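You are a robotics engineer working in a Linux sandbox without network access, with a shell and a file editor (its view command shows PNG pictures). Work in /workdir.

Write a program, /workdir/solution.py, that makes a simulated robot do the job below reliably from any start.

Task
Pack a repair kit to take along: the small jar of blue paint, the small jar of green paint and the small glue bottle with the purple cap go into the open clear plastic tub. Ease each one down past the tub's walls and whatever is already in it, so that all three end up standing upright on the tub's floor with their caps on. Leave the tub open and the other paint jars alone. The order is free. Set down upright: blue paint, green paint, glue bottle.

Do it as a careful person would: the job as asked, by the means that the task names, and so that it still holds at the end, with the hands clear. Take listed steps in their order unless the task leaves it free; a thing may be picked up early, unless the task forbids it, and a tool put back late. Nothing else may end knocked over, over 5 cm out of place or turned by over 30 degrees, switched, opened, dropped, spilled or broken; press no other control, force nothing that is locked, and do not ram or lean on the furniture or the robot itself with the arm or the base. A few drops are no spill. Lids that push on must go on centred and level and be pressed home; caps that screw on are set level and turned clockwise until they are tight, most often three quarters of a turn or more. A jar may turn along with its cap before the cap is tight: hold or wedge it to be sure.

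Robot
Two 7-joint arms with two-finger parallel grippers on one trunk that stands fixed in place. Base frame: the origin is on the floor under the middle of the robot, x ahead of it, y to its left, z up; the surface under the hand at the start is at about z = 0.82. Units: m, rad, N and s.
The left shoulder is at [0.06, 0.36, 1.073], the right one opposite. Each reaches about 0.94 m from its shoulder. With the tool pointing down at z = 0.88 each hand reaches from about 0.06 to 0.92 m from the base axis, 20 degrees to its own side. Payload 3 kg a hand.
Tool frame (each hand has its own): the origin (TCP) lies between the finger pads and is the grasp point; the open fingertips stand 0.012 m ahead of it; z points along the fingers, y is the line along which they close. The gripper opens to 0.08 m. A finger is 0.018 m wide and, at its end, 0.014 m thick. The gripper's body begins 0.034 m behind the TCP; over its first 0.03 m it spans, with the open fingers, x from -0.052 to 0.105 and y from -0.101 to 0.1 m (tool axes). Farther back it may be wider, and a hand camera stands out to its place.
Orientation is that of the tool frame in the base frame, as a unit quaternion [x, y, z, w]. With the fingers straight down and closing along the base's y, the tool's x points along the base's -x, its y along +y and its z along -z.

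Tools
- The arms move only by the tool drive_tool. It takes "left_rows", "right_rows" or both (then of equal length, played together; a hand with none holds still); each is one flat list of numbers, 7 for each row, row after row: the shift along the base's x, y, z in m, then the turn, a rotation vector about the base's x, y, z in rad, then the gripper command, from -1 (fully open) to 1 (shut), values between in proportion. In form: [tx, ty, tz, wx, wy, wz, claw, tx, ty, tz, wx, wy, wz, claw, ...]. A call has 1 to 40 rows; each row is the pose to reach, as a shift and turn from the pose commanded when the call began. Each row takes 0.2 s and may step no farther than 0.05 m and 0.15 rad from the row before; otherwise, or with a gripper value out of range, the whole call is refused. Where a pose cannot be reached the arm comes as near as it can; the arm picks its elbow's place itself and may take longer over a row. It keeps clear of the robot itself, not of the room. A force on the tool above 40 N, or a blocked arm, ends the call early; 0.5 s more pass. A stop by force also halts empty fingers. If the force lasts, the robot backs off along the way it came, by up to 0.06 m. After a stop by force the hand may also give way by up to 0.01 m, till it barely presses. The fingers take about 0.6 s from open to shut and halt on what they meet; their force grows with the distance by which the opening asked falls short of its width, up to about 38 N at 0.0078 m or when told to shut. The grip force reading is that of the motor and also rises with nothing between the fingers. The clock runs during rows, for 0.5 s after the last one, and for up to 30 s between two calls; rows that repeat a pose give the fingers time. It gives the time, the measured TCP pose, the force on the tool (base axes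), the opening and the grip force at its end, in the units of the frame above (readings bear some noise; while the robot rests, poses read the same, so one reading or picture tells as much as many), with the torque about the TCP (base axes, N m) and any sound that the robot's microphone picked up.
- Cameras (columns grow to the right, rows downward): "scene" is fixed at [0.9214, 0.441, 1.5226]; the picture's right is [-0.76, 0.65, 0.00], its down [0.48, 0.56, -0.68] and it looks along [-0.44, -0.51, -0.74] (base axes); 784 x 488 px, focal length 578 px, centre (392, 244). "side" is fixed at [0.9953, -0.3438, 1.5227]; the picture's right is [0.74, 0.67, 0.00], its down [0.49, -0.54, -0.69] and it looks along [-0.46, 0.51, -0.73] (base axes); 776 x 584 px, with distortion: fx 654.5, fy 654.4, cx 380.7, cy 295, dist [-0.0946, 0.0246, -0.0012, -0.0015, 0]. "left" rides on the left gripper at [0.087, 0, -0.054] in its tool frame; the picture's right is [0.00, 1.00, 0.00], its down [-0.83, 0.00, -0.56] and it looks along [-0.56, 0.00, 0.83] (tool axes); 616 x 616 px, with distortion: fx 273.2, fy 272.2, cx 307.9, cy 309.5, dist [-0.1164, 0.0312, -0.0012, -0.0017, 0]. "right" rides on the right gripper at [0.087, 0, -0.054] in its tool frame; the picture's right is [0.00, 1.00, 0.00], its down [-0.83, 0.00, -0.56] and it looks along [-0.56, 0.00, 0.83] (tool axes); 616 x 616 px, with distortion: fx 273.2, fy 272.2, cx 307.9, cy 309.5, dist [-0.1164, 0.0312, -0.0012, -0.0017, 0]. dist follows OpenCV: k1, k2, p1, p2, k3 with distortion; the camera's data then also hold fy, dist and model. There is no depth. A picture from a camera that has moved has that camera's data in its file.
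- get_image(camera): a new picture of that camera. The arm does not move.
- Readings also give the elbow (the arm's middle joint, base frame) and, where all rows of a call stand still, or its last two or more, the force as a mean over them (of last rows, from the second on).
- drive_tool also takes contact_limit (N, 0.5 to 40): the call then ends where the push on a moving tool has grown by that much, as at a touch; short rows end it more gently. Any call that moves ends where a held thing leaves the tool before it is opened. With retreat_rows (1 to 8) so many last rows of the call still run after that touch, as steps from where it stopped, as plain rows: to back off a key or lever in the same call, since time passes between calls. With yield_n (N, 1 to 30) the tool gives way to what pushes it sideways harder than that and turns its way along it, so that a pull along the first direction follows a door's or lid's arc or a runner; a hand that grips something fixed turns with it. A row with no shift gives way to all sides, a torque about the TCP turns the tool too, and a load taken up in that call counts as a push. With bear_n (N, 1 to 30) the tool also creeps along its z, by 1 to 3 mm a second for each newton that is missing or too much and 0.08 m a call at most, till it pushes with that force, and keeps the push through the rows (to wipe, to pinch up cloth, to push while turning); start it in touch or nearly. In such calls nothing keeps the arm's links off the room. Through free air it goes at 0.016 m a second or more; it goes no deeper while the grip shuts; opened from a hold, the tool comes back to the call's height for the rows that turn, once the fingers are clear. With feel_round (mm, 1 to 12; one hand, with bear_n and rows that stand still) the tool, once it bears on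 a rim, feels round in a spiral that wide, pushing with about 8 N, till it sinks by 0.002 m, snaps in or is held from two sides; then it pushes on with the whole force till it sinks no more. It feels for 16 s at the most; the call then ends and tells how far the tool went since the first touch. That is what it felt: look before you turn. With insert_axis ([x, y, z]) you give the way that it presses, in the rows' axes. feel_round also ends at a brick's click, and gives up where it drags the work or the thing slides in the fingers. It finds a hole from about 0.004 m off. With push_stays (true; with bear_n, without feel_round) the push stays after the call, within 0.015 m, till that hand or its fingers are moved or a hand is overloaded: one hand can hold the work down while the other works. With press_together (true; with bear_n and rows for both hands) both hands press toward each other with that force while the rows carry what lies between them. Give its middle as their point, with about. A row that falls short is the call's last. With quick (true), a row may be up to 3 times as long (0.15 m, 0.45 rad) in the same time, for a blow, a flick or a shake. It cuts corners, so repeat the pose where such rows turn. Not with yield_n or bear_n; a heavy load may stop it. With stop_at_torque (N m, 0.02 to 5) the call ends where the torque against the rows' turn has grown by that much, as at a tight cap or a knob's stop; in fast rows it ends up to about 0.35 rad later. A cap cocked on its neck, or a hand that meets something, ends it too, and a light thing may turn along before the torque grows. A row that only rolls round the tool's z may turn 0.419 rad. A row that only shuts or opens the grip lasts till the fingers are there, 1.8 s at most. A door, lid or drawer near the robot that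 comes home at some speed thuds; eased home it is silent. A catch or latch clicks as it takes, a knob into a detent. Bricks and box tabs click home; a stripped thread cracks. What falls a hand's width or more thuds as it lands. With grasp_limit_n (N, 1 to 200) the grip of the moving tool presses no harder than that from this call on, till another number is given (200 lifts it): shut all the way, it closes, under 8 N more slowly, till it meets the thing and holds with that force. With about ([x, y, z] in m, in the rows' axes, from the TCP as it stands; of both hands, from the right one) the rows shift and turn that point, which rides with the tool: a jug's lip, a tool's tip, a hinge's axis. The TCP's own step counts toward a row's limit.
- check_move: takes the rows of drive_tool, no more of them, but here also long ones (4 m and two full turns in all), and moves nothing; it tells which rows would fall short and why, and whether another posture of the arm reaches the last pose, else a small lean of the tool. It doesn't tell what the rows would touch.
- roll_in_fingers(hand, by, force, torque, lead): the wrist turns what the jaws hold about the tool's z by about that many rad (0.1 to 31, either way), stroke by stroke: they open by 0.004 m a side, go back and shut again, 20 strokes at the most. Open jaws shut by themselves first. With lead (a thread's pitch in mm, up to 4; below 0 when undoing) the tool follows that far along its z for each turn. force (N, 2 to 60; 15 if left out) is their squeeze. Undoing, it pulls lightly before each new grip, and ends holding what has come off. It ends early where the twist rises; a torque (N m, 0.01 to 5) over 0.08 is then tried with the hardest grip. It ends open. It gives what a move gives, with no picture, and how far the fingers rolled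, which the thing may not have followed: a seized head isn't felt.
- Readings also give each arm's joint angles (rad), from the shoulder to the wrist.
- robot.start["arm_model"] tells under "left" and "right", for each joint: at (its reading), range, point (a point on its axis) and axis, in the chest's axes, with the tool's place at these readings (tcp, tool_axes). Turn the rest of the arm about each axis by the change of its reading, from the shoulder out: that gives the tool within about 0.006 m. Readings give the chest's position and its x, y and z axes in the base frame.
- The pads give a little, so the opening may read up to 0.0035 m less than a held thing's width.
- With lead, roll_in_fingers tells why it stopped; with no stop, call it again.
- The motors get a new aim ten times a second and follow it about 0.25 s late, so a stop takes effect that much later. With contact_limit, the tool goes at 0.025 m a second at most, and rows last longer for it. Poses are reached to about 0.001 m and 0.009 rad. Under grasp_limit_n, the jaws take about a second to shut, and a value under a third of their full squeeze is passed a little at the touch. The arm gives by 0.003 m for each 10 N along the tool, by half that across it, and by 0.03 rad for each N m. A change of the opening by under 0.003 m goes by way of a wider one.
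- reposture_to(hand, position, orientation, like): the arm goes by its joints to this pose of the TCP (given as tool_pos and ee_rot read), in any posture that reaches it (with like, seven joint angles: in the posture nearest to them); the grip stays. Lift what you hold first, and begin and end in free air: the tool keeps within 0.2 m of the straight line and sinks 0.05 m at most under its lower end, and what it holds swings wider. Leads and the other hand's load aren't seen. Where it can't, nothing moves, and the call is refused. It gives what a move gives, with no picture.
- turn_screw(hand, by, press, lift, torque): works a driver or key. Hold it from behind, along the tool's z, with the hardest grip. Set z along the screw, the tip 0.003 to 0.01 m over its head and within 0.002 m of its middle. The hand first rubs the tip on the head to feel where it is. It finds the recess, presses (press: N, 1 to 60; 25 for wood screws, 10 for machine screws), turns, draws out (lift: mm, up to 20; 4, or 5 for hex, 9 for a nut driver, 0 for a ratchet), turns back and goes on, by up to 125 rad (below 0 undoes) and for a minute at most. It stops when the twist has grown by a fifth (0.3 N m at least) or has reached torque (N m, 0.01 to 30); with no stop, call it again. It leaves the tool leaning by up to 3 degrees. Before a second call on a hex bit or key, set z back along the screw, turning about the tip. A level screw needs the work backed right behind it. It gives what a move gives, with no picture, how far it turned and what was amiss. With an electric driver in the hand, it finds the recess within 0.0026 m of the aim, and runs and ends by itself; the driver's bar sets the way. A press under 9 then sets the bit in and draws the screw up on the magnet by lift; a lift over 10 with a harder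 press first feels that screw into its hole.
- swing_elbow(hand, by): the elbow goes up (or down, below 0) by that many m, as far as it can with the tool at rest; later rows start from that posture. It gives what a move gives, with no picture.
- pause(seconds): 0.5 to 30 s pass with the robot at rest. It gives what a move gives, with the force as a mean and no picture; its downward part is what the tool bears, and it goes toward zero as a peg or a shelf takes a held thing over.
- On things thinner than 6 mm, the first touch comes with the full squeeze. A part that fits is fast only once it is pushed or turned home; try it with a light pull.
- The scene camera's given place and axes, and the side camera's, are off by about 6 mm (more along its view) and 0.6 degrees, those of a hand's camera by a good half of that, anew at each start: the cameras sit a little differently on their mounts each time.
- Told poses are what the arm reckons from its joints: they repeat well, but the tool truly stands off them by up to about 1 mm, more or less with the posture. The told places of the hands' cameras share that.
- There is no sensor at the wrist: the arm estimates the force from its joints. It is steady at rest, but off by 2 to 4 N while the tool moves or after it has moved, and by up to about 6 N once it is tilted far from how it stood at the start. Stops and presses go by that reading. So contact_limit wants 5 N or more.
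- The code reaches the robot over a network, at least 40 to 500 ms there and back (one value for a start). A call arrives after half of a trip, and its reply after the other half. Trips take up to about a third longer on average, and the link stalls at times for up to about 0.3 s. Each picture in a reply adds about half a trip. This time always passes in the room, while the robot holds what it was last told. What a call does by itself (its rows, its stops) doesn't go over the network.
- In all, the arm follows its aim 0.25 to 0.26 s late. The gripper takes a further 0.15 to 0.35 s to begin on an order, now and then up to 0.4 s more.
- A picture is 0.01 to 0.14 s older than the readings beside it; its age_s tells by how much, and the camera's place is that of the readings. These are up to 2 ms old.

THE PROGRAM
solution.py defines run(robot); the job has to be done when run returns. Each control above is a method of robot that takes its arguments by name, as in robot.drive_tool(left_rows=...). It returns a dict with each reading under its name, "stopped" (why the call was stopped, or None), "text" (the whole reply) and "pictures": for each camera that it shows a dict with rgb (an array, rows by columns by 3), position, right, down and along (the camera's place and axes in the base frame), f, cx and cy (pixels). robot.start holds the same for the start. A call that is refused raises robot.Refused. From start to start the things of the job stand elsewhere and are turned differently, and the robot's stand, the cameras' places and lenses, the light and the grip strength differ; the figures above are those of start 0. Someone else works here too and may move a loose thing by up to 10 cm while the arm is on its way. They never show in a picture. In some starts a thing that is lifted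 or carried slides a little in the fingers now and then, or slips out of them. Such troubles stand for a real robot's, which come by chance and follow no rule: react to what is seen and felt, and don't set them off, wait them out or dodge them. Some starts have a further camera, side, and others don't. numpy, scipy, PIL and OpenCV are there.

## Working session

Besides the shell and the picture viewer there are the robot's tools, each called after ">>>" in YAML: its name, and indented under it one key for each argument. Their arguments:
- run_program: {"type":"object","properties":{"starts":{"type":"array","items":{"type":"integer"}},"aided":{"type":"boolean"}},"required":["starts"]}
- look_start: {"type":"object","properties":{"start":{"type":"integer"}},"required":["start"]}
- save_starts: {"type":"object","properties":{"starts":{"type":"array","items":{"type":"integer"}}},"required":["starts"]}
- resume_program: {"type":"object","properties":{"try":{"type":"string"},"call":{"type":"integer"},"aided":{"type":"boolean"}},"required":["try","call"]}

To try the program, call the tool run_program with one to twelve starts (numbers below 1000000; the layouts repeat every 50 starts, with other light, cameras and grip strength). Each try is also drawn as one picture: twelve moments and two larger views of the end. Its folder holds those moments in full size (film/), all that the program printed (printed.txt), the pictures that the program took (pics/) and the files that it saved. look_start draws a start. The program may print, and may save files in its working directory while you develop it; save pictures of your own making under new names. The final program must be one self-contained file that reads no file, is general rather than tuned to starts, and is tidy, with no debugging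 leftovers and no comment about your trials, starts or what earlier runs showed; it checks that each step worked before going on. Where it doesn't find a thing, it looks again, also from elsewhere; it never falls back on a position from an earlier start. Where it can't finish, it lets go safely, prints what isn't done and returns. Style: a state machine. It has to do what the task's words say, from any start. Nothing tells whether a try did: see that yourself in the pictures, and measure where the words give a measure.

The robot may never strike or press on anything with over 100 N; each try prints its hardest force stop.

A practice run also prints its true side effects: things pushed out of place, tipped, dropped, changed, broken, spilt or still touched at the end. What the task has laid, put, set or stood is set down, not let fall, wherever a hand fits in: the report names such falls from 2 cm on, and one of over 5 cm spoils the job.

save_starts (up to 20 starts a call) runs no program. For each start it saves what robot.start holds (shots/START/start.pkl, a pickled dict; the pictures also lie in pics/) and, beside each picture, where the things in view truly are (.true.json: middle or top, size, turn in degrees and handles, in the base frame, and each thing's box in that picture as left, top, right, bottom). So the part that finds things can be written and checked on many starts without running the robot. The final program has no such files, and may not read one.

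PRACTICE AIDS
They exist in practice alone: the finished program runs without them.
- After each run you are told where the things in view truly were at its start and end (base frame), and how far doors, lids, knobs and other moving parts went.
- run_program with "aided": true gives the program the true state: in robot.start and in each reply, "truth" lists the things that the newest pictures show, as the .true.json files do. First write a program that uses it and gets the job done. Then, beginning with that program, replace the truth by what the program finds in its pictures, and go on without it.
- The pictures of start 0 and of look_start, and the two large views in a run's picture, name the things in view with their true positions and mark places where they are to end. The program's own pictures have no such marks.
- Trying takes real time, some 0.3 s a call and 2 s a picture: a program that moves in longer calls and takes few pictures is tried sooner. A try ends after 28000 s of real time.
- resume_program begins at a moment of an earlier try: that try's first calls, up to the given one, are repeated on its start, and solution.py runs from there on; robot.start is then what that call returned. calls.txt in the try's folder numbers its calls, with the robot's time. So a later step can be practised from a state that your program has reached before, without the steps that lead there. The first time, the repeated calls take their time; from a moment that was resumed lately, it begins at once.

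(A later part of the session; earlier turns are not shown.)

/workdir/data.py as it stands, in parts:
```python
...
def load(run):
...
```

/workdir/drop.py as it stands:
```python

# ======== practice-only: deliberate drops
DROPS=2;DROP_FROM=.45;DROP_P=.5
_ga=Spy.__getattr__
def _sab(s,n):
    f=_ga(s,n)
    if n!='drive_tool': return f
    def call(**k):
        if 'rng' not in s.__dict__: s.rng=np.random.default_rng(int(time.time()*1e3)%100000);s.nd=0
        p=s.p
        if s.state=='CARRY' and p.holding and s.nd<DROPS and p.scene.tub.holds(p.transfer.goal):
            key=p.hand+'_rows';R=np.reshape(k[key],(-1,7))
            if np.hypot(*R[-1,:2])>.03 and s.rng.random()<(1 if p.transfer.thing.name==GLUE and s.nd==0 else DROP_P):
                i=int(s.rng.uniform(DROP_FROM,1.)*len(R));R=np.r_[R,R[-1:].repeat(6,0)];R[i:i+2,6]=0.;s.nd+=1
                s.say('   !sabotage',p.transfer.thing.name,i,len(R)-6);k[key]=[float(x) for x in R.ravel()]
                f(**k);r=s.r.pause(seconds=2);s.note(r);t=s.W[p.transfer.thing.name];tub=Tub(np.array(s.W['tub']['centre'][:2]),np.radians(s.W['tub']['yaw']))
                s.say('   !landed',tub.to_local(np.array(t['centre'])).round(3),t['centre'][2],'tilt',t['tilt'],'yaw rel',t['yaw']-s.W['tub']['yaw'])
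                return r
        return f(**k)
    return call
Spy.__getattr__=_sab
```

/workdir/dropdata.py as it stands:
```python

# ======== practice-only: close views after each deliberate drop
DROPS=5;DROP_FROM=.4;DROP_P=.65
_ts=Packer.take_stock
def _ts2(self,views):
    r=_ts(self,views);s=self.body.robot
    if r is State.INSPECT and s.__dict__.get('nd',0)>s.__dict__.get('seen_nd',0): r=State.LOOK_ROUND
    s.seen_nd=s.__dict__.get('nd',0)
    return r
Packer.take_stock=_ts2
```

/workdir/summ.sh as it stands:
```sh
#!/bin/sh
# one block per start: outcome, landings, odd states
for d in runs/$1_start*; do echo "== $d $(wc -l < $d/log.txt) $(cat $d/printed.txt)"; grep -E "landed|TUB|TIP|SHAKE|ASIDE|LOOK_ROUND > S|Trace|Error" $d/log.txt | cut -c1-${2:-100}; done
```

```bash
cd /workdir; ./summ.sh 030
```

```text
== runs/030_start60 44 All three stand in the tub.
75.8    !landed [-0.04  -0.001] 0.849 tilt 0 yaw rel -230.0
== runs/030_start61 56 All three stand in the tub.
39.8    !landed [-0.04   0.001] 0.849 tilt 0 yaw rel 98.0
107.8    !landed [0.031 0.136] 0.845 tilt 0 yaw rel 78.0
== runs/030_start62 77 All three stand in the tub.
72.3    !landed [ 0.08  -0.001] 0.906 tilt 0 yaw rel 25.0
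110.3    !landed [0. 0.] 0.849 tilt 0 yaw rel -5.0
174.1    !landed [ 0.23  -0.024] 0.834 tilt 90 yaw rel 83.0
== runs/030_start63 121 All three stand in the tub.
43.0    !landed [-0.035  0.01 ] 0.849 tilt 0 yaw rel -9.0
69.3 LOOK_ROUND > SEARCH #20 cpu2.6 tub[0.767 0.096]92 gre[ 0.747 -0.131] glu[ 0.708 -0.23 ] oth[0.7
100.8    !landed [-0.002 -0.001] 0.849 tilt 0 yaw rel -28.0
180.7    !landed [-0.001  0.005] 0.841 tilt 90 yaw rel 1.0
299.9    !landed [ 0.01  -0.014] 0.849 tilt 0 yaw rel 82.0
396.8    !landed [0.039 0.004] 0.866 tilt 0 yaw rel 28.0
== runs/030_start64 386 Not set down upright in the tub: blue paint, green paint, glue bottle
150.6    !landed [0.043 0.001] 0.849 tilt 0 yaw rel -275.0
221.3    !landed [-0.032  0.002] 0.849 tilt 0 yaw rel -242.0
651.9 WITHDRAW > SHAKE_OFF #127 cpu0.0 
659.2 SHAKE_OFF > WITHDRAW #127 cpu0.0 
662.6 WITHDRAW > SHAKE_OFF #129 cpu0.0 
670.1 SHAKE_OFF > WITHDRAW #129 cpu0.0 
726.0 WITHDRAW > SHAKE_OFF #141 cpu0.0 
733.5 SHAKE_OFF > WITHDRAW #141 cpu0.0 
== runs/030_start65 191 All three stand in the tub.
43.4    !landed [-0.013 -0.015] 0.849 tilt 0 yaw rel 62.0
140.5    !landed [-0.035  0.   ] 0.841 tilt 90 yaw rel 186.0
235.2 PLAN > TAKE_TUB #60 cpu1.2 left c9.0 pick[0.681 0.154 0.877][ 4. 48.] end[0.69 0.08 0.94][260.
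251.2 TAKE_TUB > TIP_OUT #60 cpu0.0 gap 0.0083 tub [0.716, 0.197, 0.85] -176.0 0
277.8 TIP_OUT > RETURN_TUB #60 cpu0.0 gap 0.0073 tub [0.752, 0.184, 1.004] 80.0 55
294.8 RETURN_TUB > SEARCH #60 cpu0.0 gap 0.0198 tub [0.716, 0.197, 0.85] -176.0 0
323.6    !landed [ 0.002 -0.   ] 0.849 tilt 0 yaw rel 0.0
375.3 PLAN > TAKE_TUB #83 cpu1.7 left c9.0 pick[0.682 0.154 0.877][ 4. 48.] end[0.69 0.08 0.94][260.
392.0 TAKE_TUB > TIP_OUT #83 cpu0.0 gap 0.0083 tub [0.716, 0.197, 0.85] -176.0 0
418.6 TIP_OUT > RETURN_TUB #83 cpu0.0 gap 0.0073 tub [0.752, 0.181, 1.006] 80.0 53
436.4 RETURN_TUB > SEARCH #83 cpu0.0 gap 0.0201 tub [0.716, 0.198, 0.85] -176.0 0
458.2 LOOK_ROUND > SEARCH #93 cpu2.1 tub[0.715 0.198]4 glu[ 0.76 -0.18] gre[ 0.766 -0.092]t90h1 oth[
623.2    !landed [0.014 0.182] 0.862 tilt 0 yaw rel 105.0
738.0    !landed [-0.024  0.084] 0.845 tilt 0 yaw rel 314.0
== runs/030_start66 214 All three stand in the tub.
77.7    !landed [ 0.042 -0.   ] 0.849 tilt 0 yaw rel 68.0
116.8    !landed [-0.051  0.006] 0.849 tilt 0 yaw rel 49.0
175.0 PLAN > TAKE_TUB #41 cpu1.7 right c9.1 pick[0.691 0.114 0.877][ 4. 48.] end[ 0.69 -0.13  0.94][
189.9 TAKE_TUB > TIP_OUT #41 cpu0.0 gap 0.0079 tub [0.73, 0.076, 0.85] -177.0 0
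216.1 TIP_OUT > RETURN_TUB #41 cpu0.0 gap 0.0072 tub [0.753, -0.239, 1.008] -80.0 62
232.6 RETURN_TUB > SEARCH #41 cpu0.0 gap 0.0202 tub [0.729, 0.077, 0.85] -176.0 0
254.7    !landed [-0.013 -0.107] 0.837 tilt 90 yaw rel 187.0
325.7    !landed [ 0.005 -0.004] 0.849 tilt 0 yaw rel 350.0
461.8 LOWER > PUT_ASIDE #89 cpu0.0 gap 0.031 dz 59.1 in hand [17. -0. 22.]
461.8 PUT_ASIDE > CARRY #89 cpu0.0 
503.6 LOWER > PUT_ASIDE #95 cpu0.0 gap 0.031 dz 58.4 in hand [17.  1. 22.]
503.6 PUT_ASIDE > CARRY #95 cpu0.0 
543.9 LOWER > PUT_ASIDE #101 cpu0.0 gap 0.031 dz 59.2 in hand [18.  0. 21.]
543.9 PUT_ASIDE > CARRY #101 cpu0.0 
584.2 LOWER > PUT_ASIDE #107 cpu0.0 gap 0.032 dz 58.2 in hand [16. -0. 20.]
584.2 PUT_ASIDE > CARRY #107 cpu0.0 
624.6 LOWER > PUT_ASIDE #113 cpu0.0 gap 0.031 dz 59.4 in hand [18.  0. 22.]
624.6 PUT_ASIDE > CARRY #113 cpu0.0 
726.2    !landed [ 0.04  -0.004] 0.866 tilt 0 yaw rel 106.0
== runs/030_start67 407 Not set down upright in the tub: blue paint, glue bottle
45.3    !landed [-0.002 -0.004] 0.841 tilt 90 yaw rel -180.0
245.7    !landed [-0.001 -0.003] 0.849 tilt 0 yaw rel -97.0
322.5    !landed [-0.042  0.002] 0.849 tilt 0 yaw rel -182.0
442.9    !landed [-0.017  0.002] 0.849 tilt 0 yaw rel 156.0
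777.9    !landed [-0.024  0.122] 0.845 tilt 0 yaw rel 33.0
821.5 CARRY > PUT_ASIDE #167 cpu0.0 
821.5 PUT_ASIDE > CARRY #167 cpu0.0 
856.4 CARRY > PUT_ASIDE #172 cpu0.0 
856.4 PUT_ASIDE > CARRY #172 cpu0.0 
891.8 CARRY > PUT_ASIDE #177 cpu0.0 
891.8 PUT_ASIDE > CARRY #177 cpu0.0 
993.8 CARRY > PUT_ASIDE #193 cpu0.0 
993.8 PUT_ASIDE > CARRY #193 cpu0.0 
1028.1 CARRY > PUT_ASIDE #198 cpu0.0 
1028.1 PUT_ASIDE > CARRY #198 cpu0.0 
1062.1 CARRY > PUT_ASIDE #203 cpu0.0 
1062.1 PUT_ASIDE > CARRY #203 cpu0.0 
1096.5 CARRY > PUT_ASIDE #208 cpu0.0 
1096.5 PUT_ASIDE > CARRY #208 cpu0.0 
1130.6 CARRY > PUT_ASIDE #213 cpu0.0 
1130.6 PUT_ASIDE > CARRY #213 cpu0.0 
1164.6 CARRY > PUT_ASIDE #218 cpu0.0 
1164.6 PUT_ASIDE > CARRY #218 cpu0.0 
1295.4 CARRY > PUT_ASIDE #239 cpu0.0 
1295.4 PUT_ASIDE > CARRY #239 cpu0.0 
1330.2 CARRY > PUT_ASIDE #244 cpu0.0 
1330.2 PUT_ASIDE > CARRY #244 cpu0.0 
```

```bash
cd /workdir; cat > lg.sh <<'E'
#!/bin/sh
# compact log: run, from time, to time, width
awk -v a=$2 -v b=$3 '$1>=a && $1<=b' runs/$1/log.txt | grep -vE 'force on the tool changed|APPROACH > GRASP|CARRY > AIM|AIM > LOWER|RELEASE > WITHDRAW|WITHDRAW > |BACK_OFF > SEARCH|sabotage' | sed -E 's/ #[0-9]+ cpu[0-9.]+//; s/ paint| bottle//g; s/ oth\[[^]]*\]//; s/0\./\./g; s/  +/ /g; s/\[ /[/g; s/ \]/]/g' | cut -c1-${4:-150}
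E
chmod +x lg.sh; ./lg.sh 030_start64 215 800
```

```text
219.1 GRASP > CARRY gap .0304 dz .5 in hand None
221.3 !slid green [-24. -21. 107.] was [-1. -. 27.] tilt 0 gap .0 tcp [.7051, .0, .9561] t 224.8
221.3 !landed [-.032 .002] .849 tilt 0 yaw rel -242.0
227.4 CARRY > BACK_OFF 
233.9 SEARCH > LOOK_ROUND tub[.704 -.001]126 glu[.76 -.231] blu[.678 .032] gre[.725 -.027]
246.1 LOOK_ROUND > INSPECT tub[.704 -.001]126 glu[.76 -.231] blu[.678 .032] gre[.725 -.027]
247.8 INSPECT > PLAN tub[.705 .]129 glu[.76 -.231] blu[.679 .033] gre[.726 -.026]
252.3 PLAN > APPROACH green right c1.8 h.048 open.038 pick[399. .] place[349. -.] goal[.705 . .824] tilt0
262.3 GRASP > CARRY gap .0304 dz .2 in hand None
262.3 !moved blue [.679, .033, .849] -> [.67, .038, .849] yaw -148.0 tilt 0
262.3 stop stopped in row 8 (right hand): the held thing left the tool; the comma [.7242, -.0273, .9561] [-.4, -.9, 1.6] .0
265.4 CARRY > BACK_OFF 
272.0 SEARCH > INSPECT tub[.705 .]126 glu[.76 -.23] blu[.67 .038] gre[.712 .01]t90h114
279.0 INSPECT > PLAN tub[.706 .001]129 glu[.76 -.23] blu[.67 .039] gre[.712 .012]t90h115
284.8 PLAN > APPROACH glue right c3.6 h.066 open.040 pick[369. .] place[369. -.] goal[.72 -.27 .82] tilt0
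294.5 GRASP > CARRY gap .0196 dz -.1 in hand None
304.1 LOWER > RELEASE gap .0196 dz .0 in hand [. -. 27.]
31.9 PLAN > APPROACH glue right c3.0 h.066 open.040 pick[369. .] place[369. -.] goal[.72 -.27 .82] tilt0
32.8 GRASP > CARRY gap .0196 dz .0 in hand None
33.3 LOWER > RELEASE gap .0196 dz -.1 in hand [-1. -. 28.]
337.6 PLAN > APPROACH glue right c3.0 h.066 open.040 pick[369. .] place[369. -.] goal[.72 -.27 .82] tilt0
347.1 GRASP > CARRY gap .0196 dz -.9 in hand None
356.5 LOWER > RELEASE gap .0196 dz -.8 in hand [-. -1. 26.]
363.3 PLAN > APPROACH glue right c3.0 h.066 open.040 pick[369. .] place[369. -.] goal[.72 -.27 .82] tilt0
372.9 GRASP > CARRY gap .0196 dz -.4 in hand None
382.4 LOWER > RELEASE gap .0196 dz -.5 in hand [-. -. 27.]
389.1 PLAN > APPROACH glue right c3.0 h.066 open.040 pick[369. .] place[369. -.] goal[.72 -.27 .82] tilt0
399.2 GRASP > CARRY gap .0196 dz .4 in hand None
408.5 LOWER > RELEASE gap .0196 dz .5 in hand [. -1. 28.]
415.3 PLAN > APPROACH glue right c3.0 h.066 open.040 pick[369. .] place[369. -.] goal[.72 -.27 .82] tilt0
425.3 GRASP > CARRY gap .0196 dz .1 in hand None
434.7 LOWER > RELEASE gap .0196 dz -.2 in hand [-1. -. 27.]
441.4 PLAN > APPROACH glue right c3.0 h.066 open.040 pick[369. .] place[369. -.] goal[.72 -.27 .82] tilt0
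451.6 GRASP > CARRY gap .0196 dz -.5 in hand None
461.2 LOWER > RELEASE gap .0196 dz -.4 in hand [-1. -1. 27.]
468.0 PLAN > APPROACH glue right c3.0 h.066 open.040 pick[369. .] place[369. -.] goal[.72 -.27 .82] tilt0
478.3 GRASP > CARRY gap .0196 dz -.6 in hand None
487.9 LOWER > RELEASE gap .0196 dz -.7 in hand [. -. 26.]
494.4 PLAN > APPROACH glue right c3.0 h.066 open.040 pick[369. .] place[369. -.] goal[.72 -.27 .82] tilt0
505.1 GRASP > CARRY gap .0196 dz .1 in hand None
514.4 LOWER > RELEASE gap .0196 dz -.1 in hand [-. -. 27.]
521.2 PLAN > APPROACH glue right c3.0 h.066 open.040 pick[369. .] place[369. -.] goal[.72 -.27 .82] tilt0
531.3 GRASP > CARRY gap .0196 dz .0 in hand None
54.8 LOWER > RELEASE gap .0196 dz .1 in hand [-1. . 27.]
547.7 PLAN > APPROACH glue right c3.0 h.066 open.040 pick[369. .] place[369. -.] goal[.72 -.27 .82] tilt0
558.7 GRASP > CARRY gap .0196 dz -.8 in hand None
568.2 LOWER > RELEASE gap .0196 dz -.7 in hand [. -. 27.]
575.2 PLAN > APPROACH glue right c3.0 h.066 open.040 pick[369. .] place[369. -.] goal[.72 -.27 .82] tilt0
585.1 GRASP > CARRY gap .0196 dz -.3 in hand None
594.8 LOWER > RELEASE gap .0196 dz -.5 in hand [. -1. 27.]
601.5 PLAN > APPROACH glue right c3.0 h.066 open.040 pick[369. .] place[369. -.] goal[.72 -.27 .82] tilt0
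611.6 GRASP > CARRY gap .0196 dz -.3 in hand None
62.3 LOWER > RELEASE gap .0192 dz 22.4 in hand [1. -1. 49.]
62.3 !slid glue [-. 4. 49.] was [1. -1. 49.] tilt 2 gap .0252 tcp [.7205, -.27, .9119] t 621.8
627.0 PLAN > APPROACH glue right c3.0 h.066 open.040 pick[369. .] place[369. -.] goal[.72 -.27 .82] tilt0
637.3 GRASP > CARRY gap .0196 dz -.5 in hand None
647.3 LOWER > RELEASE gap .0196 dz 1.8 in hand [. -2. 37.]
648.5 !moved glue [.72, -.27, .863] -> [.719, -.27, .878] yaw -94.0 tilt 4
65.2 !moved glue [.719, -.27, .878] -> [.72, -.27, .863] yaw -94.0 tilt 4
651.9 !moved glue [.72, -.27, .863] -> [.722, -.273, .863] yaw -94.0 tilt 1
659.2 SHAKE_OFF > WITHDRAW 
659.2 !moved glue [.722, -.273, .864] -> [.722, -.273, .878] yaw -94.0 tilt 0
66.9 !moved glue [.722, -.273, .879] -> [.722, -.273, .863] yaw -94.0 tilt 0
67.1 SHAKE_OFF > WITHDRAW 
675.5 PLAN > APPROACH glue right c3.1 h.066 open.040 pick[369. .] place[369. -.] goal[.72 -.27 .82] tilt0
685.2 GRASP > CARRY gap .0196 dz .2 in hand None
694.8 LOWER > RELEASE gap .0196 dz .4 in hand [. -. 28.]
701.8 PLAN > APPROACH glue right c3.0 h.066 open.040 pick[369. .] place[369. -.] goal[.72 -.27 .82] tilt0
711.5 GRASP > CARRY gap .0196 dz -.2 in hand None
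721.3 LOWER > RELEASE gap .0196 dz 1.7 in hand [-1. -1. 37.]
722.6 !moved glue [.721, -.27, .863] -> [.721, -.27, .878] yaw -94.0 tilt 4
724.2 !moved glue [.721, -.27, .878] -> [.721, -.271, .863] yaw -94.0 tilt 4
733.5 SHAKE_OFF > WITHDRAW 
738.8 PLAN > APPROACH glue right c3.0 h.066 open.040 pick[369. .] place[369. -.] goal[.72 -.27 .82] tilt0
749.2 GRASP > CARRY gap .0196 dz -.6 in hand None
758.8 LOWER > RELEASE gap .0196 dz -.4 in hand [. -1. 27.]
765.5 PLAN > APPROACH glue right c3.0 h.066 open.040 pick[369. .] place[369. -.] goal[.72 -.27 .82] tilt0
775.8 GRASP > CARRY gap .0196 dz -.3 in hand None
785.3 LOWER > RELEASE gap .0196 dz -.3 in hand [-. -1. 26.]
792.6 PLAN > APPROACH glue right c3.0 h.066 open.040 pick[369. .] place[369. -.] goal[.72 -.27 .82] tilt0
```

```bash
cd /workdir && cat t_tip.py | head -30; sed -i 's#s/0\\./\\./g#s/([^0-9])0\\./\\1./g#' lg.sh; ./lg.sh 030_start66 110 510; ./lg.sh 030_start67 40 860
```

```text
from t_land import *
for key in sorted(D):
    sc,reaches=get_scene(key); k=BLUE
    sc=sc.without(sc.named(k)).plus(Thing(k,sc.tub.to_base([0.01,0],FLOOR_Z+.017),direction(np.pi/2,sc.tub.yaw)))
    t0=time.time(); P=[p for p in tub_picks(reaches,sc) if np.isfinite(p[0])]; T=tippings(reaches,sc)
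    s=f'{key} tub{sc.tub.centre.round(2)} {np.degrees(sc.tub.yaw):.0f} picks {len(P)} lanes {len(run_outs(sc,4))} n {len(T)} {time.time()-t0:.1f}s'
    if T: t=T[0]; s+=f' c{t.cost:.1f} {t.hand} pick{np.degrees([t.pick.yaw,t.pick.lean]).round()} end{t.route[4].position.round(2)}{np.degrees([t.route[4].yaw,t.route[4].lean]).round()}'
    print(s)
114.6 GRASP > CARRY gap .031 dz -.1 in hand None
116.8 !slid green [-9. -6. 106.] was [3. -. 27.] tilt 0 gap .0 tcp [.7723, .078, .9551] t 120.2
116.8 !landed [-.051 .006] .849 tilt 0 yaw rel 49.0
122.8 CARRY > BACK_OFF 
129.2 SEARCH > LOOK_ROUND tub[.73 .076]4 glu[.661 -.179] blu[.731 .076] gre[.781 .076]
141.6 LOOK_ROUND > INSPECT tub[.73 .076]4 glu[.661 -.179] blu[.731 .076] gre[.781 .076]
143.2 INSPECT > PLAN tub[.73 .076]4 glu[.661 -.179] blu[.731 .076] gre[.78 .075]
143.2 PLAN > APPROACH blue left c2.4 h.048 open.052 pick[314. .] place[344. -.] goal[.72 .19 .82] tilt0
152.1 GRASP > CARRY gap .031 dz .0 in hand None
162.7 LOWER > RELEASE gap .031 dz -.1 in hand [-1. -. 27.]
175.0 PLAN > TAKE_TUB right c9.1 pick[.691 .114 .877][4. 48.] end[.69 -.13 .94][100. -64.]
189.9 TAKE_TUB > TIP_OUT gap .0079 tub [.73, .076, .85] -177.0 0
216.1 TIP_OUT > RETURN_TUB gap .0072 tub [.753, -.239, 1.008] -80.0 62
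232.6 RETURN_TUB > SEARCH gap .0202 tub [.729, .077, .85] -176.0 0
238.1 SEARCH > INSPECT tub[.729 .078]5 glu[.661 -.179] blu[.721 .19] gre[.744 -.119]t90h88
244.1 INSPECT > PLAN tub[.73 .077]4 glu[.661 -.179] blu[.721 .189] gre[.744 -.119]t90h88
244.1 PLAN > APPROACH blue left c100.0 h.048 open.052 pick[344. .] place[324. -.] goal[.73 .077 .824] tilt0
252.5 GRASP > CARRY gap .031 dz .3 in hand None
254.7 !slid blue [59. 89. 120.] was [1. -1. 27.] tilt 90 gap .0 tcp [.7298, .0772, .956] t 257.7
254.7 !landed [-.013 -.107] .837 tilt 90 yaw rel 187.0
260.3 CARRY > BACK_OFF 
266.6 SEARCH > LOOK_ROUND tub[.729 .079]5 glu[.661 -.179] gre[.744 -.119]t90h88 blu[.734 .187]t90h100
278.2 LOOK_ROUND > INSPECT tub[.729 .079]5 glu[.661 -.179] gre[.744 -.119]t90h88 blu[.734 .187]t90h100
279.8 INSPECT > PLAN tub[.73 .077]3 glu[.661 -.179] gre[.744 -.119]t90h88 blu[.734 .186]t90h100
279.8 PLAN > APPROACH blue left c7.8 h.048 open.052 pick[100. -45.] place[343. 45.] goal[.65 .19 .82] tilt0
294.2 GRASP > CARRY gap .0317 dz .3 in hand None
306.9 LOWER > RELEASE gap .0317 dz .0 in hand [14. -1. 22.]
314.8 PLAN > APPROACH blue left c100.0 h.048 open.052 pick[343. .] place[323. -.] goal[.73 .077 .824] tilt0
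323.5 GRASP > CARRY gap .031 dz .0 in hand None
325.7 !slid blue [7. -. 107.] was [1. -. 27.] tilt 0 gap .0 tcp [.7295, .0767, .9559] t 329.4
325.7 !landed [.005 -.004] .849 tilt 0 yaw rel 350.0
332.1 CARRY > BACK_OFF 
338.3 SEARCH > LOOK_ROUND tub[.729 .078]5 glu[.661 -.179] gre[.743 -.119]t90h89 blu[.724 .082]
350.0 LOOK_ROUND > INSPECT tub[.729 .078]5 glu[.661 -.179] gre[.743 -.119]t90h89 blu[.724 .082]
351.6 INSPECT > PLAN tub[.73 .077]4 glu[.661 -.179] gre[.743 -.119]t90h89 blu[.724 .081]
351.6 PLAN > APPROACH blue left c100.2 h.048 open.052 pick[294. .] place[324. -.] goal[.73 .077 .824] tilt0
360.2 GRASP > CARRY gap .031 dz .5 in hand None
370.4 LOWER > RELEASE gap .031 dz .3 in hand [. -. 27.]
377.0 INSPECT > PLAN tub[.73 .078]4 glu[.661 -.179] gre[.743 -.119]t90h89 blu[.73 .077]
377.0 check: left hand would fall short: row 11, 12, 13, 14 (row 11: the arm is stretched; short by .018 m and .977 rad; another posture of the arm re
382.2 check: left hand would fall short: row 11, 12, 13, 14, 15 (row 11: the arm is stretched; short by .018 m and .977 rad; another posture of the ar
382.2 check: left hand would fall short: row 11, 12, 13, 14, 15 (row 11: the arm is stretched; short by .023 m and .733 rad; another posture of the ar
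382.2 check: left hand would fall short: row 11, 12, 13, 14, 15 (row 11: the arm is stretched; short by .023 m and .733 rad; another posture of the ar
382.2 PLAN > APPROACH green left c11.8 h.048 open.052 pick[269. 33.] place[234. -57.] goal[.7 -.04 .82] tilt0
390.4 GRASP > BACK_OFF gap .0518 dz 39.6 in hand None
399.0 SEARCH > INSPECT tub[.729 .079]5 glu[.661 -.179] gre[.743 -.118]t90h89 blu[.73 .078]
405.2 INSPECT > PLAN tub[.73 .078]4 glu[.661 -.179] gre[.743 -.118]t90h89 blu[.73 .078]
413.0 PLAN > APPROACH green right c10.0 h.048 open.052 pick[89. -15.] place[90. -15.] goal[.63 -.106 .837] tilt90
423.6 GRASP > CARRY gap .031 dz -.2 in hand None
432.7 LOWER > RELEASE gap .031 dz -.3 in hand [23. -. 12.]
439.8 PLAN > APPROACH green right c8.1 h.048 open.052 pick[88. -40.] place[14. 50.] goal[.63 -.11 .82] tilt0
450.9 GRASP > CARRY gap .031 dz .4 in hand None
461.8 LOWER > PUT_ASIDE gap .031 dz 59.1 in hand [17. -. 22.]
461.8 PUT_ASIDE > CARRY 
473.1 LOWER > RELEASE gap .031 dz .6 in hand [17. -. 22.]
480.9 PLAN > APPROACH green right c7.7 h.048 open.052 pick[86. -40.] place[14. 50.] goal[.63 -.12 .82] tilt0
493.2 GRASP > CARRY gap .031 dz .5 in hand None
503.6 LOWER > PUT_ASIDE gap .031 dz 58.4 in hand [17. 1. 22.]
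503.6 PUT_ASIDE > CARRY 
43.1 GRASP > CARRY gap .0308 dz .2 in hand None
45.3 !slid blue [18. -4. 114.] was [5. 1. 26.] tilt 90 gap .0 tcp [.745, .0087, .9565] t 49.5
45.3 !landed [-.002 -.004] .841 tilt 90 yaw rel -180.0
52.1 CARRY > BACK_OFF 
58.5 SEARCH > LOOK_ROUND tub[.743 .009]9 gre[.749 -.08] glu[.71 -.18] blu[.743 .003]t90h-81
70.9 LOOK_ROUND > INSPECT tub[.743 .009]9 gre[.749 -.08] glu[.71 -.18] blu[.743 .003]t90h-81
72.5 INSPECT > PLAN tub[.745 .007]8 gre[.751 -.08] glu[.71 -.18] blu[.744 .002]t90h-80
78.4 PLAN > APPROACH blue left c15.7 h.022 open.054 pick[-80. .] place[-90. .] goal[.69 .177 .837] tilt90
89.3 GRASP > CARRY gap .0322 dz -.3 in hand None
104.7 LOWER > RELEASE gap .0322 dz 2.0 in hand [-5. . 12.]
111.7 PLAN > APPROACH blue left c8.2 h.048 open.052 pick[-88. -40.] place[358. 50.] goal[.69 .19 .82] tilt0
117.8 !moved tub [.745, .008, .85] -> [.747, .002, .85] yaw 11.0 tilt 0
120.5 GRASP > BACK_OFF gap .052 dz 23.6 in hand None
129.1 SEARCH > INSPECT tub[.745 .004]12 gre[.749 -.08] glu[.71 -.18] blu[.691 .151]t90h-89
135.5 INSPECT > PLAN tub[.748 .001]11 gre[.751 -.08] glu[.71 -.18] blu[.691 .151]t90h-89
143.0 PLAN > APPROACH blue left c8.0 h.048 open.052 pick[-89. .] place[-90. .] goal[.69 .267 .837] tilt90
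153.1 GRASP > CARRY gap .0308 dz -.4 in hand None
153.1 stop stopped in row 6 (left hand): the held thing left the tool; the comman [.6912, .1282, .9034] [.0, 1.7, .3] .0
155.2 CARRY > BACK_OFF 
162.9 SEARCH > INSPECT tub[.745 .004]11 gre[.749 -.08] glu[.71 -.18] blu[.69 .151]t90h-87
169.3 INSPECT > PLAN tub[.747 .001]10 gre[.751 -.08] glu[.71 -.18] blu[.69 .151]t90h-87
176.7 PLAN > APPROACH blue left c8.3 h.048 open.052 pick[-87. 10.] place[-90. 10.] goal[.69 .267 .837] tilt90
187.4 GRASP > CARRY gap .0317 dz -.2 in hand None
196.3 LOWER > RELEASE gap .0317 dz -.2 in hand [21. -. 1.]
203.5 PLAN > APPROACH blue left c7.1 h.048 open.052 pick[-89. -45.] place[350. 45.] goal[.69 .28 .82] tilt0
214.6 GRASP > CARRY gap .0317 dz -.2 in hand None
226.8 LOWER > RELEASE gap .0317 dz .5 in hand [15. . 21.]
234.5 PLAN > APPROACH blue left c2.4 h.048 open.052 pick[350. 10.] place[320. 10.] goal[.747 .001 .824] tilt0
243.5 GRASP > CARRY gap .0308 dz .3 in hand None
245.7 !slid blue [17. -2. 106.] was [5. -. 26.] tilt 0 gap .0 tcp [.7469, .0015, .9562] t 250.6
245.7 !landed [-.001 -.003] .849 tilt 0 yaw rel -97.0
253.2 CARRY > BACK_OFF 
259.6 SEARCH > LOOK_ROUND tub[.745 .004]12 gre[.749 -.08] glu[.71 -.18] blu[.746 -.001]
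271.2 LOOK_ROUND > INSPECT tub[.745 .004]12 gre[.749 -.08] glu[.71 -.18] blu[.746 -.001]
272.8 INSPECT > PLAN tub[.748 .001]11 gre[.751 -.08] glu[.71 -.18] blu[.748 -.001]
277.9 PLAN > APPROACH blue left c2.5 h.048 open.052 pick[301. 10.] place[321. 10.] goal[.748 .001 .824] tilt0
288.7 GRASP > CARRY gap .0306 dz -.1 in hand None
298.8 LOWER > RELEASE gap .0306 dz -.0 in hand [3. . 26.]
305.5 INSPECT > PLAN tub[.748 .004]11 gre[.75 -.079] glu[.71 -.18] blu[.749 .001]
310.0 PLAN > APPROACH green right c2.1 h.048 open.052 pick[91. .] place[11. -.] goal[.707 -.004 .824] tilt0
320.3 GRASP > CARRY gap .0306 dz .3 in hand None
322.5 !slid green [2. . 107.] was [1. -. 26.] tilt 0 gap .0 tcp [.707, -.004, .9556] t 327.4
322.5 !landed [-.042 .002] .849 tilt 0 yaw rel -182.0
330.0 CARRY > BACK_OFF 
336.5 SEARCH > LOOK_ROUND tub[.745 .004]12 glu[.71 -.181] blu[.748 .001] gre[.705 -.004]
348.2 LOOK_ROUND > INSPECT tub[.745 .004]12 glu[.71 -.181] blu[.748 .001] gre[.705 -.004]
349.8 INSPECT > PLAN tub[.747 .001]10 glu[.71 -.181] blu[.75 .001] gre[.706 -.004]
349.8 PLAN > APPROACH green right c5.6 h.048 open.038 pick[50. .] place[10. -.] goal[.706 -.006 .824] tilt0
352.6 !moved tub [.747, .002, .85] -> [.745, .002, .85] yaw 9.0 tilt 0
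358.3 GRASP > CARRY gap .0308 dz -.4 in hand None
358.3 !moved tub [.745, .002, .85] -> [.746, .001, .85] yaw 9.0 tilt 0
358.3 stop stopped in row 8 (right hand): the held thing left the tool; the comma [.7055, -.0025, .9562] [-.2, -.2, .9] .0
361.2 CARRY > BACK_OFF 
367.7 SEARCH > INSPECT tub[.744 .003]10 glu[.71 -.181] blu[.748 .001] gre[.7 -.004]
374.5 INSPECT > PLAN tub[.746 .]9 glu[.71 -.181] blu[.749 .001] gre[.7 -.004]
380.1 PLAN > APPROACH blue left c3.5 h.048 open.052 pick[319. .] place[329. -.] goal[.67 .08 .82] tilt0
390.4 GRASP > CARRY gap .0306 dz .2 in hand None
400.7 LOWER > RELEASE gap .0306 dz .2 in hand [-. . 27.]
407.2 PLAN > APPROACH blue left c1.6 h.048 open.052 pick[329. .] place[329. -.] goal[.746 . .824] tilt0
416.0 GRASP > CARRY gap .0306 dz .0 in hand None
416.0 stop stopped in row 8 (left hand): the held thing left the tool; the comman [.6706, .0802, .9563] [1.9, 1.0, -1.2] .0
418.7 CARRY > BACK_OFF 
425.0 SEARCH > INSPECT tub[.743 .003]10 glu[.71 -.181] gre[.699 -.004] blu[.727 .161]t90h54
431.6 INSPECT > PLAN tub[.746 .003]9 glu[.71 -.181] gre[.701 -.004] blu[.727 .161]t90h54
431.6 PLAN > APPROACH green left c104.1 h.048 open.038 pick[9. .] place[319. -.] goal[.746 .003 .824] tilt0
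440.6 GRASP > CARRY gap .0308 dz .1 in hand None
442.9 !slid green [12. -13. 106.] was [1. -. 26.] tilt 0 gap .0 tcp [.747, .0027, .9553] t 446.5
442.9 !landed [-.017 .002] .849 tilt 0 yaw rel 156.0
449.1 CARRY > BACK_OFF 
455.4 SEARCH > LOOK_ROUND tub[.744 .003]10 glu[.71 -.18] blu[.727 .16]t90h54 gre[.729 .]
467.7 LOOK_ROUND > INSPECT tub[.744 .003]10 glu[.71 -.18] blu[.727 .16]t90h54 gre[.729 .]
469.3 INSPECT > PLAN tub[.746 .002]9 glu[.71 -.18] blu[.727 .16]t90h54 gre[.729 -.]
469.3 PLAN > APPROACH green left c100.4 h.048 open.052 pick[309. 10.] place[319. 10.] goal[.746 .002 .824] tilt0
478.4 GRASP > CARRY gap .0308 dz .1 in hand None
488.4 LOWER > RELEASE gap .0308 dz -.0 in hand [4. . 26.]
495.3 INSPECT > PLAN tub[.746 .003]9 glu[.71 -.18] blu[.727 .16]t90h54 gre[.746 .002]
495.3 PLAN > APPROACH blue left c7.9 h.048 open.052 pick[54. -40.] place[349. 50.] goal[.66 .14 .82] tilt0
508.1 GRASP > CARRY gap .0315 dz .4 in hand None
514.3 !slid blue [15. -. 22.] was [15. -1. 19.] tilt 3 gap .0313 tcp [.6556, .1415, .8868] t 517.1
520.5 LOWER > RELEASE gap .0313 dz 1.4 in hand [15. -. 22.]
528.3 PLAN > APPROACH blue left c1.8 h.048 open.052 pick[339. .] place[9. -.] goal[.704 -.004 .824] tilt0
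536.8 GRASP > CARRY gap .0308 dz -.1 in hand None
536.8 stop stopped in row 8 (left hand): the held thing left the tool; the comman [.6646, .1375, .9559] [1.7, 1.2, -1.7] .0
539.4 CARRY > BACK_OFF 
546.0 SEARCH > INSPECT tub[.744 .003]10 glu[.71 -.181] gre[.745 .003] blu[.653 .119]t90h-92
552.5 INSPECT > PLAN tub[.746 .002]9 glu[.71 -.181] gre[.746 .002] blu[.653 .119]t90h-92
552.5 PLAN > APPROACH blue left c8.1 h.048 open.052 pick[-92. .] place[-90. .] goal[.7 .227 .837] tilt90
564.7 GRASP > CARRY gap .0308 dz .3 in hand None
574.0 LOWER > RELEASE gap .0308 dz .3 in hand [22. 1. 6.]
581.0 PLAN > APPROACH blue left c7.5 h.048 open.052 pick[-89. -45.] place[349. 45.] goal[.7 .24 .82] tilt0
591.6 GRASP > CARRY gap .032 dz .2 in hand None
603.5 LOWER > RELEASE gap .032 dz .2 in hand [15. . 22.]
611.1 PLAN > APPROACH blue left c1.8 h.048 open.052 pick[349. .] place[9. -.] goal[.705 -.004 .824] tilt0
619.5 GRASP > CARRY gap .0308 dz .4 in hand None
619.5 stop stopped in row 8 (left hand): the held thing left the tool; the comman [.7019, .2402, .9554] [1.6, 1.8, 1.2] .0
622.5 CARRY > BACK_OFF 
628.9 SEARCH > INSPECT tub[.744 .003]10 glu[.71 -.181] gre[.745 .003] blu[.697 .17]t90h-92
635.5 INSPECT > PLAN tub[.746 .001]9 glu[.71 -.181] gre[.746 .003] blu[.697 .17]t90h-92
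641.0 PLAN > APPROACH blue left c8.4 h.048 open.052 pick[-92. -40.] place[339. 50.] goal[.66 .22 .82] tilt0
651.3 GRASP > CARRY gap .032 dz .0 in hand None
651.3 stop stopped in row 8 (left hand): the held thing left the tool; the comman [.696, .1454, .9293] [-.2, -.3, 1.1] .0
653.8 CARRY > BACK_OFF 
661.7 SEARCH > INSPECT tub[.744 .002]9 glu[.71 -.18] gre[.745 .003] blu[.699 .152]t90h-99
668.3 INSPECT > PLAN tub[.746 .002]9 glu[.71 -.18] gre[.746 .002] blu[.699 .152]t90h-99
668.3 PLAN > APPROACH blue left c9.1 h.048 open.052 pick[-99. -40.] place[359. 50.] goal[.66 .21 .82] tilt0
677.2 GRASP > BACK_OFF gap .052 dz 13.9 in hand None
691.6 SEARCH > INSPECT tub[.745 .001]10 glu[.709 -.181] gre[.746 .001] blu[.699 .152]t90h-99
698.5 INSPECT > PLAN tub[.746 .]9 glu[.709 -.181] gre[.747 .001] blu[.699 .152]t90h-99
706.2 PLAN > APPROACH blue left c8.1 h.048 open.052 pick[-99. .] place[-90. .] goal[.7 .267 .837] tilt90
717.2 GRASP > CARRY gap .0308 dz .0 in hand None
726.2 LOWER > RELEASE gap .0308 dz -.2 in hand [23. . 6.]
733.4 PLAN > APPROACH blue left c7.6 h.048 open.052 pick[-89. -45.] place[349. 45.] goal[.7 .28 .82] tilt0
743.9 GRASP > CARRY gap .0317 dz .0 in hand None
755.7 LOWER > RELEASE gap .0315 dz .4 in hand [14. 1. 21.]
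763.0 check: left hand would fall short: row 12, 13, 14, 15 (row 12: joint 1 at its end (1 is at the shoulder); short by .023 m and .035 rad; another 
766.5 PLAN > APPROACH blue left c1.8 h.048 open.052 pick[349. .] place[9. -.] goal[.705 -.007 .824] tilt0
775.7 GRASP > CARRY gap .0308 dz .2 in hand None
777.9 !slid blue [-11. 99. 110.] was [. -. 27.] tilt 0 gap .0 tcp [.7044, .018, .9552] t 781.3
777.9 !landed [-.024 .122] .845 tilt 0 yaw rel 33.0
783.9 CARRY > BACK_OFF 
790.8 SEARCH > LOOK_ROUND tub[.744 .002]10 glu[.71 -.18] gre[.745 .002] blu[.702 .119]
802.1 LOOK_ROUND > INSPECT tub[.744 .002]10 glu[.71 -.18] gre[.745 .002] blu[.702 .119]
803.7 INSPECT > PLAN tub[.746 -.]9 glu[.71 -.18] gre[.747 .002] blu[.702 .118]
808.2 PLAN > APPROACH blue left c1.8 h.048 open.052 pick[339. .] place[9. -.] goal[.705 -.007 .824] tilt0
817.7 GRASP > CARRY gap .0308 dz -.1 in hand None
821.5 CARRY > PUT_ASIDE 
821.5 PUT_ASIDE > CARRY 
831.9 LOWER > RELEASE gap .0308 dz -.2 in hand [1. -. 27.]
838.5 check: left hand would fall short: row 12, 13, 14, 15 (row 12: joint 1 at its end (1 is at the shoulder); short by .025 m and .035 rad; another 
842.2 PLAN > APPROACH blue left c1.8 h.048 open.052 pick[349. .] place[9. -.] goal[.705 -.007 .824] tilt0
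852.0 GRASP > CARRY gap .0308 dz .0 in hand None
856.4 CARRY > PUT_ASIDE 
856.4 PUT_ASIDE > CARRY 
```

```bash
cd /workdir
awk '($1>380&&$1<392)||($1>450&&$1<463)||($1>493&&$1<504)' runs/030_start66/log.txt | grep -E "stop|check" | cut -c1-250; awk '($1>111&&$1<121)||($1>668&&$1<680)||($1>817&&$1<843)' runs/030_start67/log.txt | grep -E "stop|check" | cut -c1-250; python3 - <<'E'
import pickle,numpy as np
np.set_printoptions(precision=2,suppress=True,linewidth=200)
S=pickle.load(open('runs/030_start67/shots.pkl','rb'))
last=-99
for s in S:
    r=s[2]
    if s[0]=='left' and s[3]=='INSPECT' and r['clock']-last>40: print(round(r['clock']),s[3],np.array(r['left_tool_pos']),np.array(r['left_joint angles']),np.array(r['left_elbow']));last=r['clock']
p=pickle.load(open('shots/0/start.pkl','rb')); print(p['arm_model']['left']['range'],p['arm_model']['right']['range'])
E
```

```text
382.2    check: left hand would fall short: row 11, 12, 13, 14, 15 (row 11: the arm is stretched; short by 0.018 m and 0.977 rad; another posture of the arm reaches the last pose)
382.2    check: left hand would fall short: row 11, 12, 13, 14, 15 (row 11: the arm is stretched; short by 0.023 m and 0.733 rad; another posture of the arm reaches the last pose)
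382.2    check: left hand would fall short: row 11, 12, 13, 14, 15 (row 11: the arm is stretched; short by 0.023 m and 0.733 rad; another posture of the arm reaches the last pose)
388.4    stop stopped in row 5 (left hand): the force on the tool changed by as much [0.7448, -0.0945, 0.8815] [2.1, -0.4, 0.5] 0.0518
117.8    stop stopped in row 6 (left hand): the force on the tool changed by as much [0.6911, 0.1267, 0.8653] [-1.0, -0.7, 1.4] 0.052
674.0    stop stopped in row 7 (left hand): the force on the tool changed by as much [0.696, 0.1284, 0.8556] [-0.4, -0.1, -0.2] 0.052
829.2    stop stopped in row 10 (left hand): the force on the tool changed by as muc [0.7403, 0.2293, 0.8713] [1.6, 0.3, 0.1] 0.0308
838.5    check: left hand would fall short: row 12, 13, 14, 15 (row 12: joint 1 at its end (1 is at the shoulder); short by 0.025 m and 0.035 rad; another posture of the arm reaches the last pose)
32 INSPECT [0.74 0.01 1.01] [ 0.48  0.61  0.02  1.41 -0.19  0.89  0.59] [0.28 0.24 1.28]
306 INSPECT [0.75 0.   1.01] [ 0.74  0.65 -0.37  1.39  0.36  0.88 -0.4 ] [0.27 0.21 1.28]
432 INSPECT [0.74 0.   1.01] [ 0.73  0.63 -0.33  1.42  0.3   0.86 -0.29] [0.26 0.21 1.28]
495 INSPECT [0.74 0.   1.01] [ 0.67  0.64 -0.26  1.4   0.28  0.87 -0.39] [0.27 0.22 1.28]
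552 INSPECT [0.74 0.   1.01] [ 0.6   0.61 -0.16  1.42  0.17  0.84 -0.23] [0.27 0.23 1.28]
668 INSPECT [0.74 0.   1.01] [ 0.87  0.67 -0.53  1.41  0.46  0.89 -0.38] [0.25 0.19 1.28]
[[-2.86234, 2.86234], [-1.72788, 1.72788], [-2.86234, 2.86234], [0.10472, 3.03687], [-2.86234, 2.86234], [-0.57596, 3.12414], [-3.64774, 2.07694]] [[-2.86234, 2.86234], [-1.72788, 1.72788], [-2.86234, 2.86234], [0.10472, 3.03687], [-2.86234, 2.86234], [-0.57596, 3.12414], [-3.64774, 2.07694]]
```

```bash
cd /workdir && python3 - <<'E'
import pickle,numpy as np
np.set_printoptions(precision=2,suppress=True,linewidth=200)
for run,h,a,b in(('030_start67','left',660,860),('030_start66','right',395,485),('030_start66','left',375,392)):
  print(run)
  for s in pickle.load(open(f'runs/{run}/shots.pkl','rb')):
    r=s[2]
    if s[0]==h and a<r['clock']<b and s[3] not in('LOOK_ROUND',): print(round(r['clock']),s[3][:5],np.array(r[h+'_tool_pos']),np.array(r[h+'_joint angles']),np.array(r[h+'_elbow']))
E
awk '$1>450&&$1<463' runs/030_start66/log.txt | cut -c1-200; grep -E "^[0-9]+ 4(5[5-9]|6[0-3])" runs/030_start66/calls.txt
```

```text
030_start67
662 SEARC [0.73 0.17 1.05] [ 0.75  0.57 -0.63  1.43  0.34  1.25 -0.51] [0.26 0.24 1.3 ]
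668 INSPE [0.74 0.   1.01] [ 0.87  0.67 -0.53  1.41  0.46  0.89 -0.38] [0.25 0.19 1.28]
674 APPRO [0.7  0.13 0.89] [ 0.95  0.85 -0.59  1.49 -0.25  1.16 -1.11] [0.26 0.16 1.23]
684 SEARC [0.66 0.4  1.12] [ 0.86  0.24 -1.02  1.76  0.22  1.26  0.13] [0.19 0.32 1.37]
688 SEARC [0.72 0.16 1.1 ] [ 0.75  0.51 -0.61  1.38  0.29  1.34 -1.08] [0.25 0.25 1.32]
692 SEARC [0.6  0.18 1.04] [ 1.12  0.13 -0.82  2.04  0.11  1.02  0.24] [0.16 0.3  1.38]
711 APPRO [0.7  0.13 0.89] [ 2.73 -0.88 -2.19  1.65 -0.81  1.05 -0.94] [0.34 0.41 1.24]
721 AIM [0.7  0.22 0.9 ] [ 2.52 -0.84 -2.12  1.74 -0.82  1.05 -0.88] [0.32 0.46 1.25]
728 WITHD [0.7  0.22 0.84] [ 2.56 -0.94 -2.19  1.73 -0.91  0.98 -0.84] [0.33 0.46 1.22]
729 WITHD [0.7  0.22 0.86] [ 2.55 -0.92 -2.17  1.73 -0.89  1.   -0.85] [0.33 0.46 1.23]
733 WITHD [0.71 0.21 0.97] [ 2.53 -0.76 -2.08  1.65 -0.72  1.17 -0.59] [0.3  0.44 1.27]
738 APPRO [0.7  0.22 0.89] [ 2.86 -1.1  -2.07  1.43 -1.45  1.85 -0.62] [0.37 0.37 1.18]
750 AIM [0.7  0.28 0.93] [ 1.9  -1.32 -1.73  2.16 -2.14  0.78  1.06] [0.24 0.63 1.14]
757 WITHD [0.7  0.28 0.87] [ 1.94 -1.4  -1.83  2.12 -2.29  0.75  1.13] [0.25 0.63 1.11]
759 WITHD [0.7  0.28 0.89] [ 1.93 -1.38 -1.81  2.14 -2.26  0.76  1.12] [0.24 0.63 1.12]
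763 WITHD [0.71 0.28 0.99] [ 2.16 -1.18 -1.6   1.77 -1.27  1.36  0.6 ] [0.29 0.56 1.19]
770 APPRO [0.7  0.28 0.91] [ 2.23 -1.23 -1.72  1.73 -1.25  1.38  0.58] [0.31 0.55 1.17]
788 SEARC [0.7  0.3  1.06] [ 2.21 -1.27 -1.4   1.6  -1.25  1.73  0.73] [0.3  0.55 1.18]
791 SEARC [0.73 0.17 1.05] [ 2.56 -1.27 -1.47  1.37 -1.3   1.72  0.21] [0.35 0.46 1.17]
812 APPRO [0.7  0.12 0.91] [ 2.57 -1.36 -1.66  1.55 -1.36  1.49  0.6 ] [0.37 0.46 1.13]
826 AIM [0.74 0.23 0.96] [ 2.42 -1.39 -1.54  1.49 -1.39  1.61  0.6 ] [0.35 0.5  1.13]
833 WITHD [0.74 0.23 0.87] [ 2.42 -1.48 -1.64  1.52 -1.48  1.51  0.6 ] [0.35 0.51 1.1 ]
835 WITHD [0.74 0.23 0.89] [ 2.42 -1.46 -1.63  1.52 -1.46  1.53  0.6 ] [0.35 0.51 1.1 ]
838 WITHD [0.77 0.22 0.99] [ 2.55 -1.35 -1.55  1.28 -1.36  1.66  0.51] [0.36 0.46 1.14]
846 APPRO [0.74 0.23 0.91] [ 2.42 -1.37 -1.66  1.52 -1.36  1.5   0.59] [0.35 0.51 1.13]
030_start66
397 SEARC [ 0.7  -0.3   1.06] [-0.28  0.32  0.43  1.7  -0.15  1.15  0.19] [ 0.23 -0.38  1.35]
399 SEARC [ 0.73 -0.17  1.05] [-0.15  0.55  0.56  1.44 -0.29  1.25 -0.17] [ 0.29 -0.35  1.31]
418 APPRO [ 0.74 -0.1   0.89] [ 0.1   0.93  0.51  1.19 -0.66  1.3  -0.84] [ 0.35 -0.29  1.2 ]
427 AIM [ 0.63 -0.06  0.9 ] [ 0.04  0.65  0.6   1.67 -0.63  1.15 -0.67] [ 0.3  -0.3   1.28]
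434 WITHD [ 0.63 -0.06  0.84] [ 0.08  0.74  0.55  1.68 -0.69  1.05 -0.62] [ 0.32 -0.3   1.26]
436 WITHD [ 0.63 -0.06  0.86] [ 0.07  0.72  0.56  1.68 -0.67  1.07 -0.63] [ 0.32 -0.3   1.26]
440 WITHD [ 0.64 -0.05  0.98] [-0.08  0.5   0.67  1.74 -0.37  1.02 -0.67] [ 0.27 -0.33  1.32]
445 APPRO [ 0.63 -0.06  0.89] [ 0.32  0.85  0.46  1.35 -0.81  1.61 -0.57] [ 0.32 -0.23  1.23]
458 AIM [ 0.63 -0.11  0.93] [ 1.1   0.5  -0.69  2.4  -0.07 -0.5   0.44] [ 0.2  -0.2   1.32]
468 AIM [ 0.63 -0.06  0.9 ] [ 0.29  0.83  0.52  1.36 -0.85  1.64 -0.58] [ 0.32 -0.24  1.23]
474 WITHD [ 0.63 -0.06  0.84] [ 0.3   0.93  0.48  1.35 -0.87  1.56 -0.54] [ 0.33 -0.23  1.2 ]
476 WITHD [ 0.63 -0.06  0.86] [ 0.3   0.9   0.49  1.36 -0.86  1.58 -0.55] [ 0.33 -0.24  1.21]
481 WITHD [ 0.64 -0.05  0.97] [-0.14  0.53  0.73  1.74 -0.4   1.04 -0.63] [ 0.28 -0.33  1.31]
030_start66
377 INSPE [0.74 0.07 1.01] [-0.03  0.68  0.59  1.38 -0.38  1.06 -0.04] [0.31 0.32 1.28]
388 APPRO [ 0.74 -0.1   0.89] [ 0.12  1.11  0.65  1.11 -0.04  0.79 -1.18] [0.36 0.27 1.15]
450.9 GRASP > CARRY #88 cpu0.0 gap 0.031 dz 0.4 in hand None
457.5 CARRY > AIM #88 cpu0.0 
457.5 AIM > LOWER #89 cpu0.1 
461.8 LOWER > PUT_ASIDE #89 cpu0.0 gap 0.031 dz 59.1 in hand [17. -0. 22.]
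461.8 PUT_ASIDE > CARRY #89 cpu0.0 
262 457.5 s drive_tool
263 457.6 s get_image
264 460.0 s drive_tool
265 461.8 s drive_tool
266 461.9 s check_move
267 463.1 s drive_tool
```

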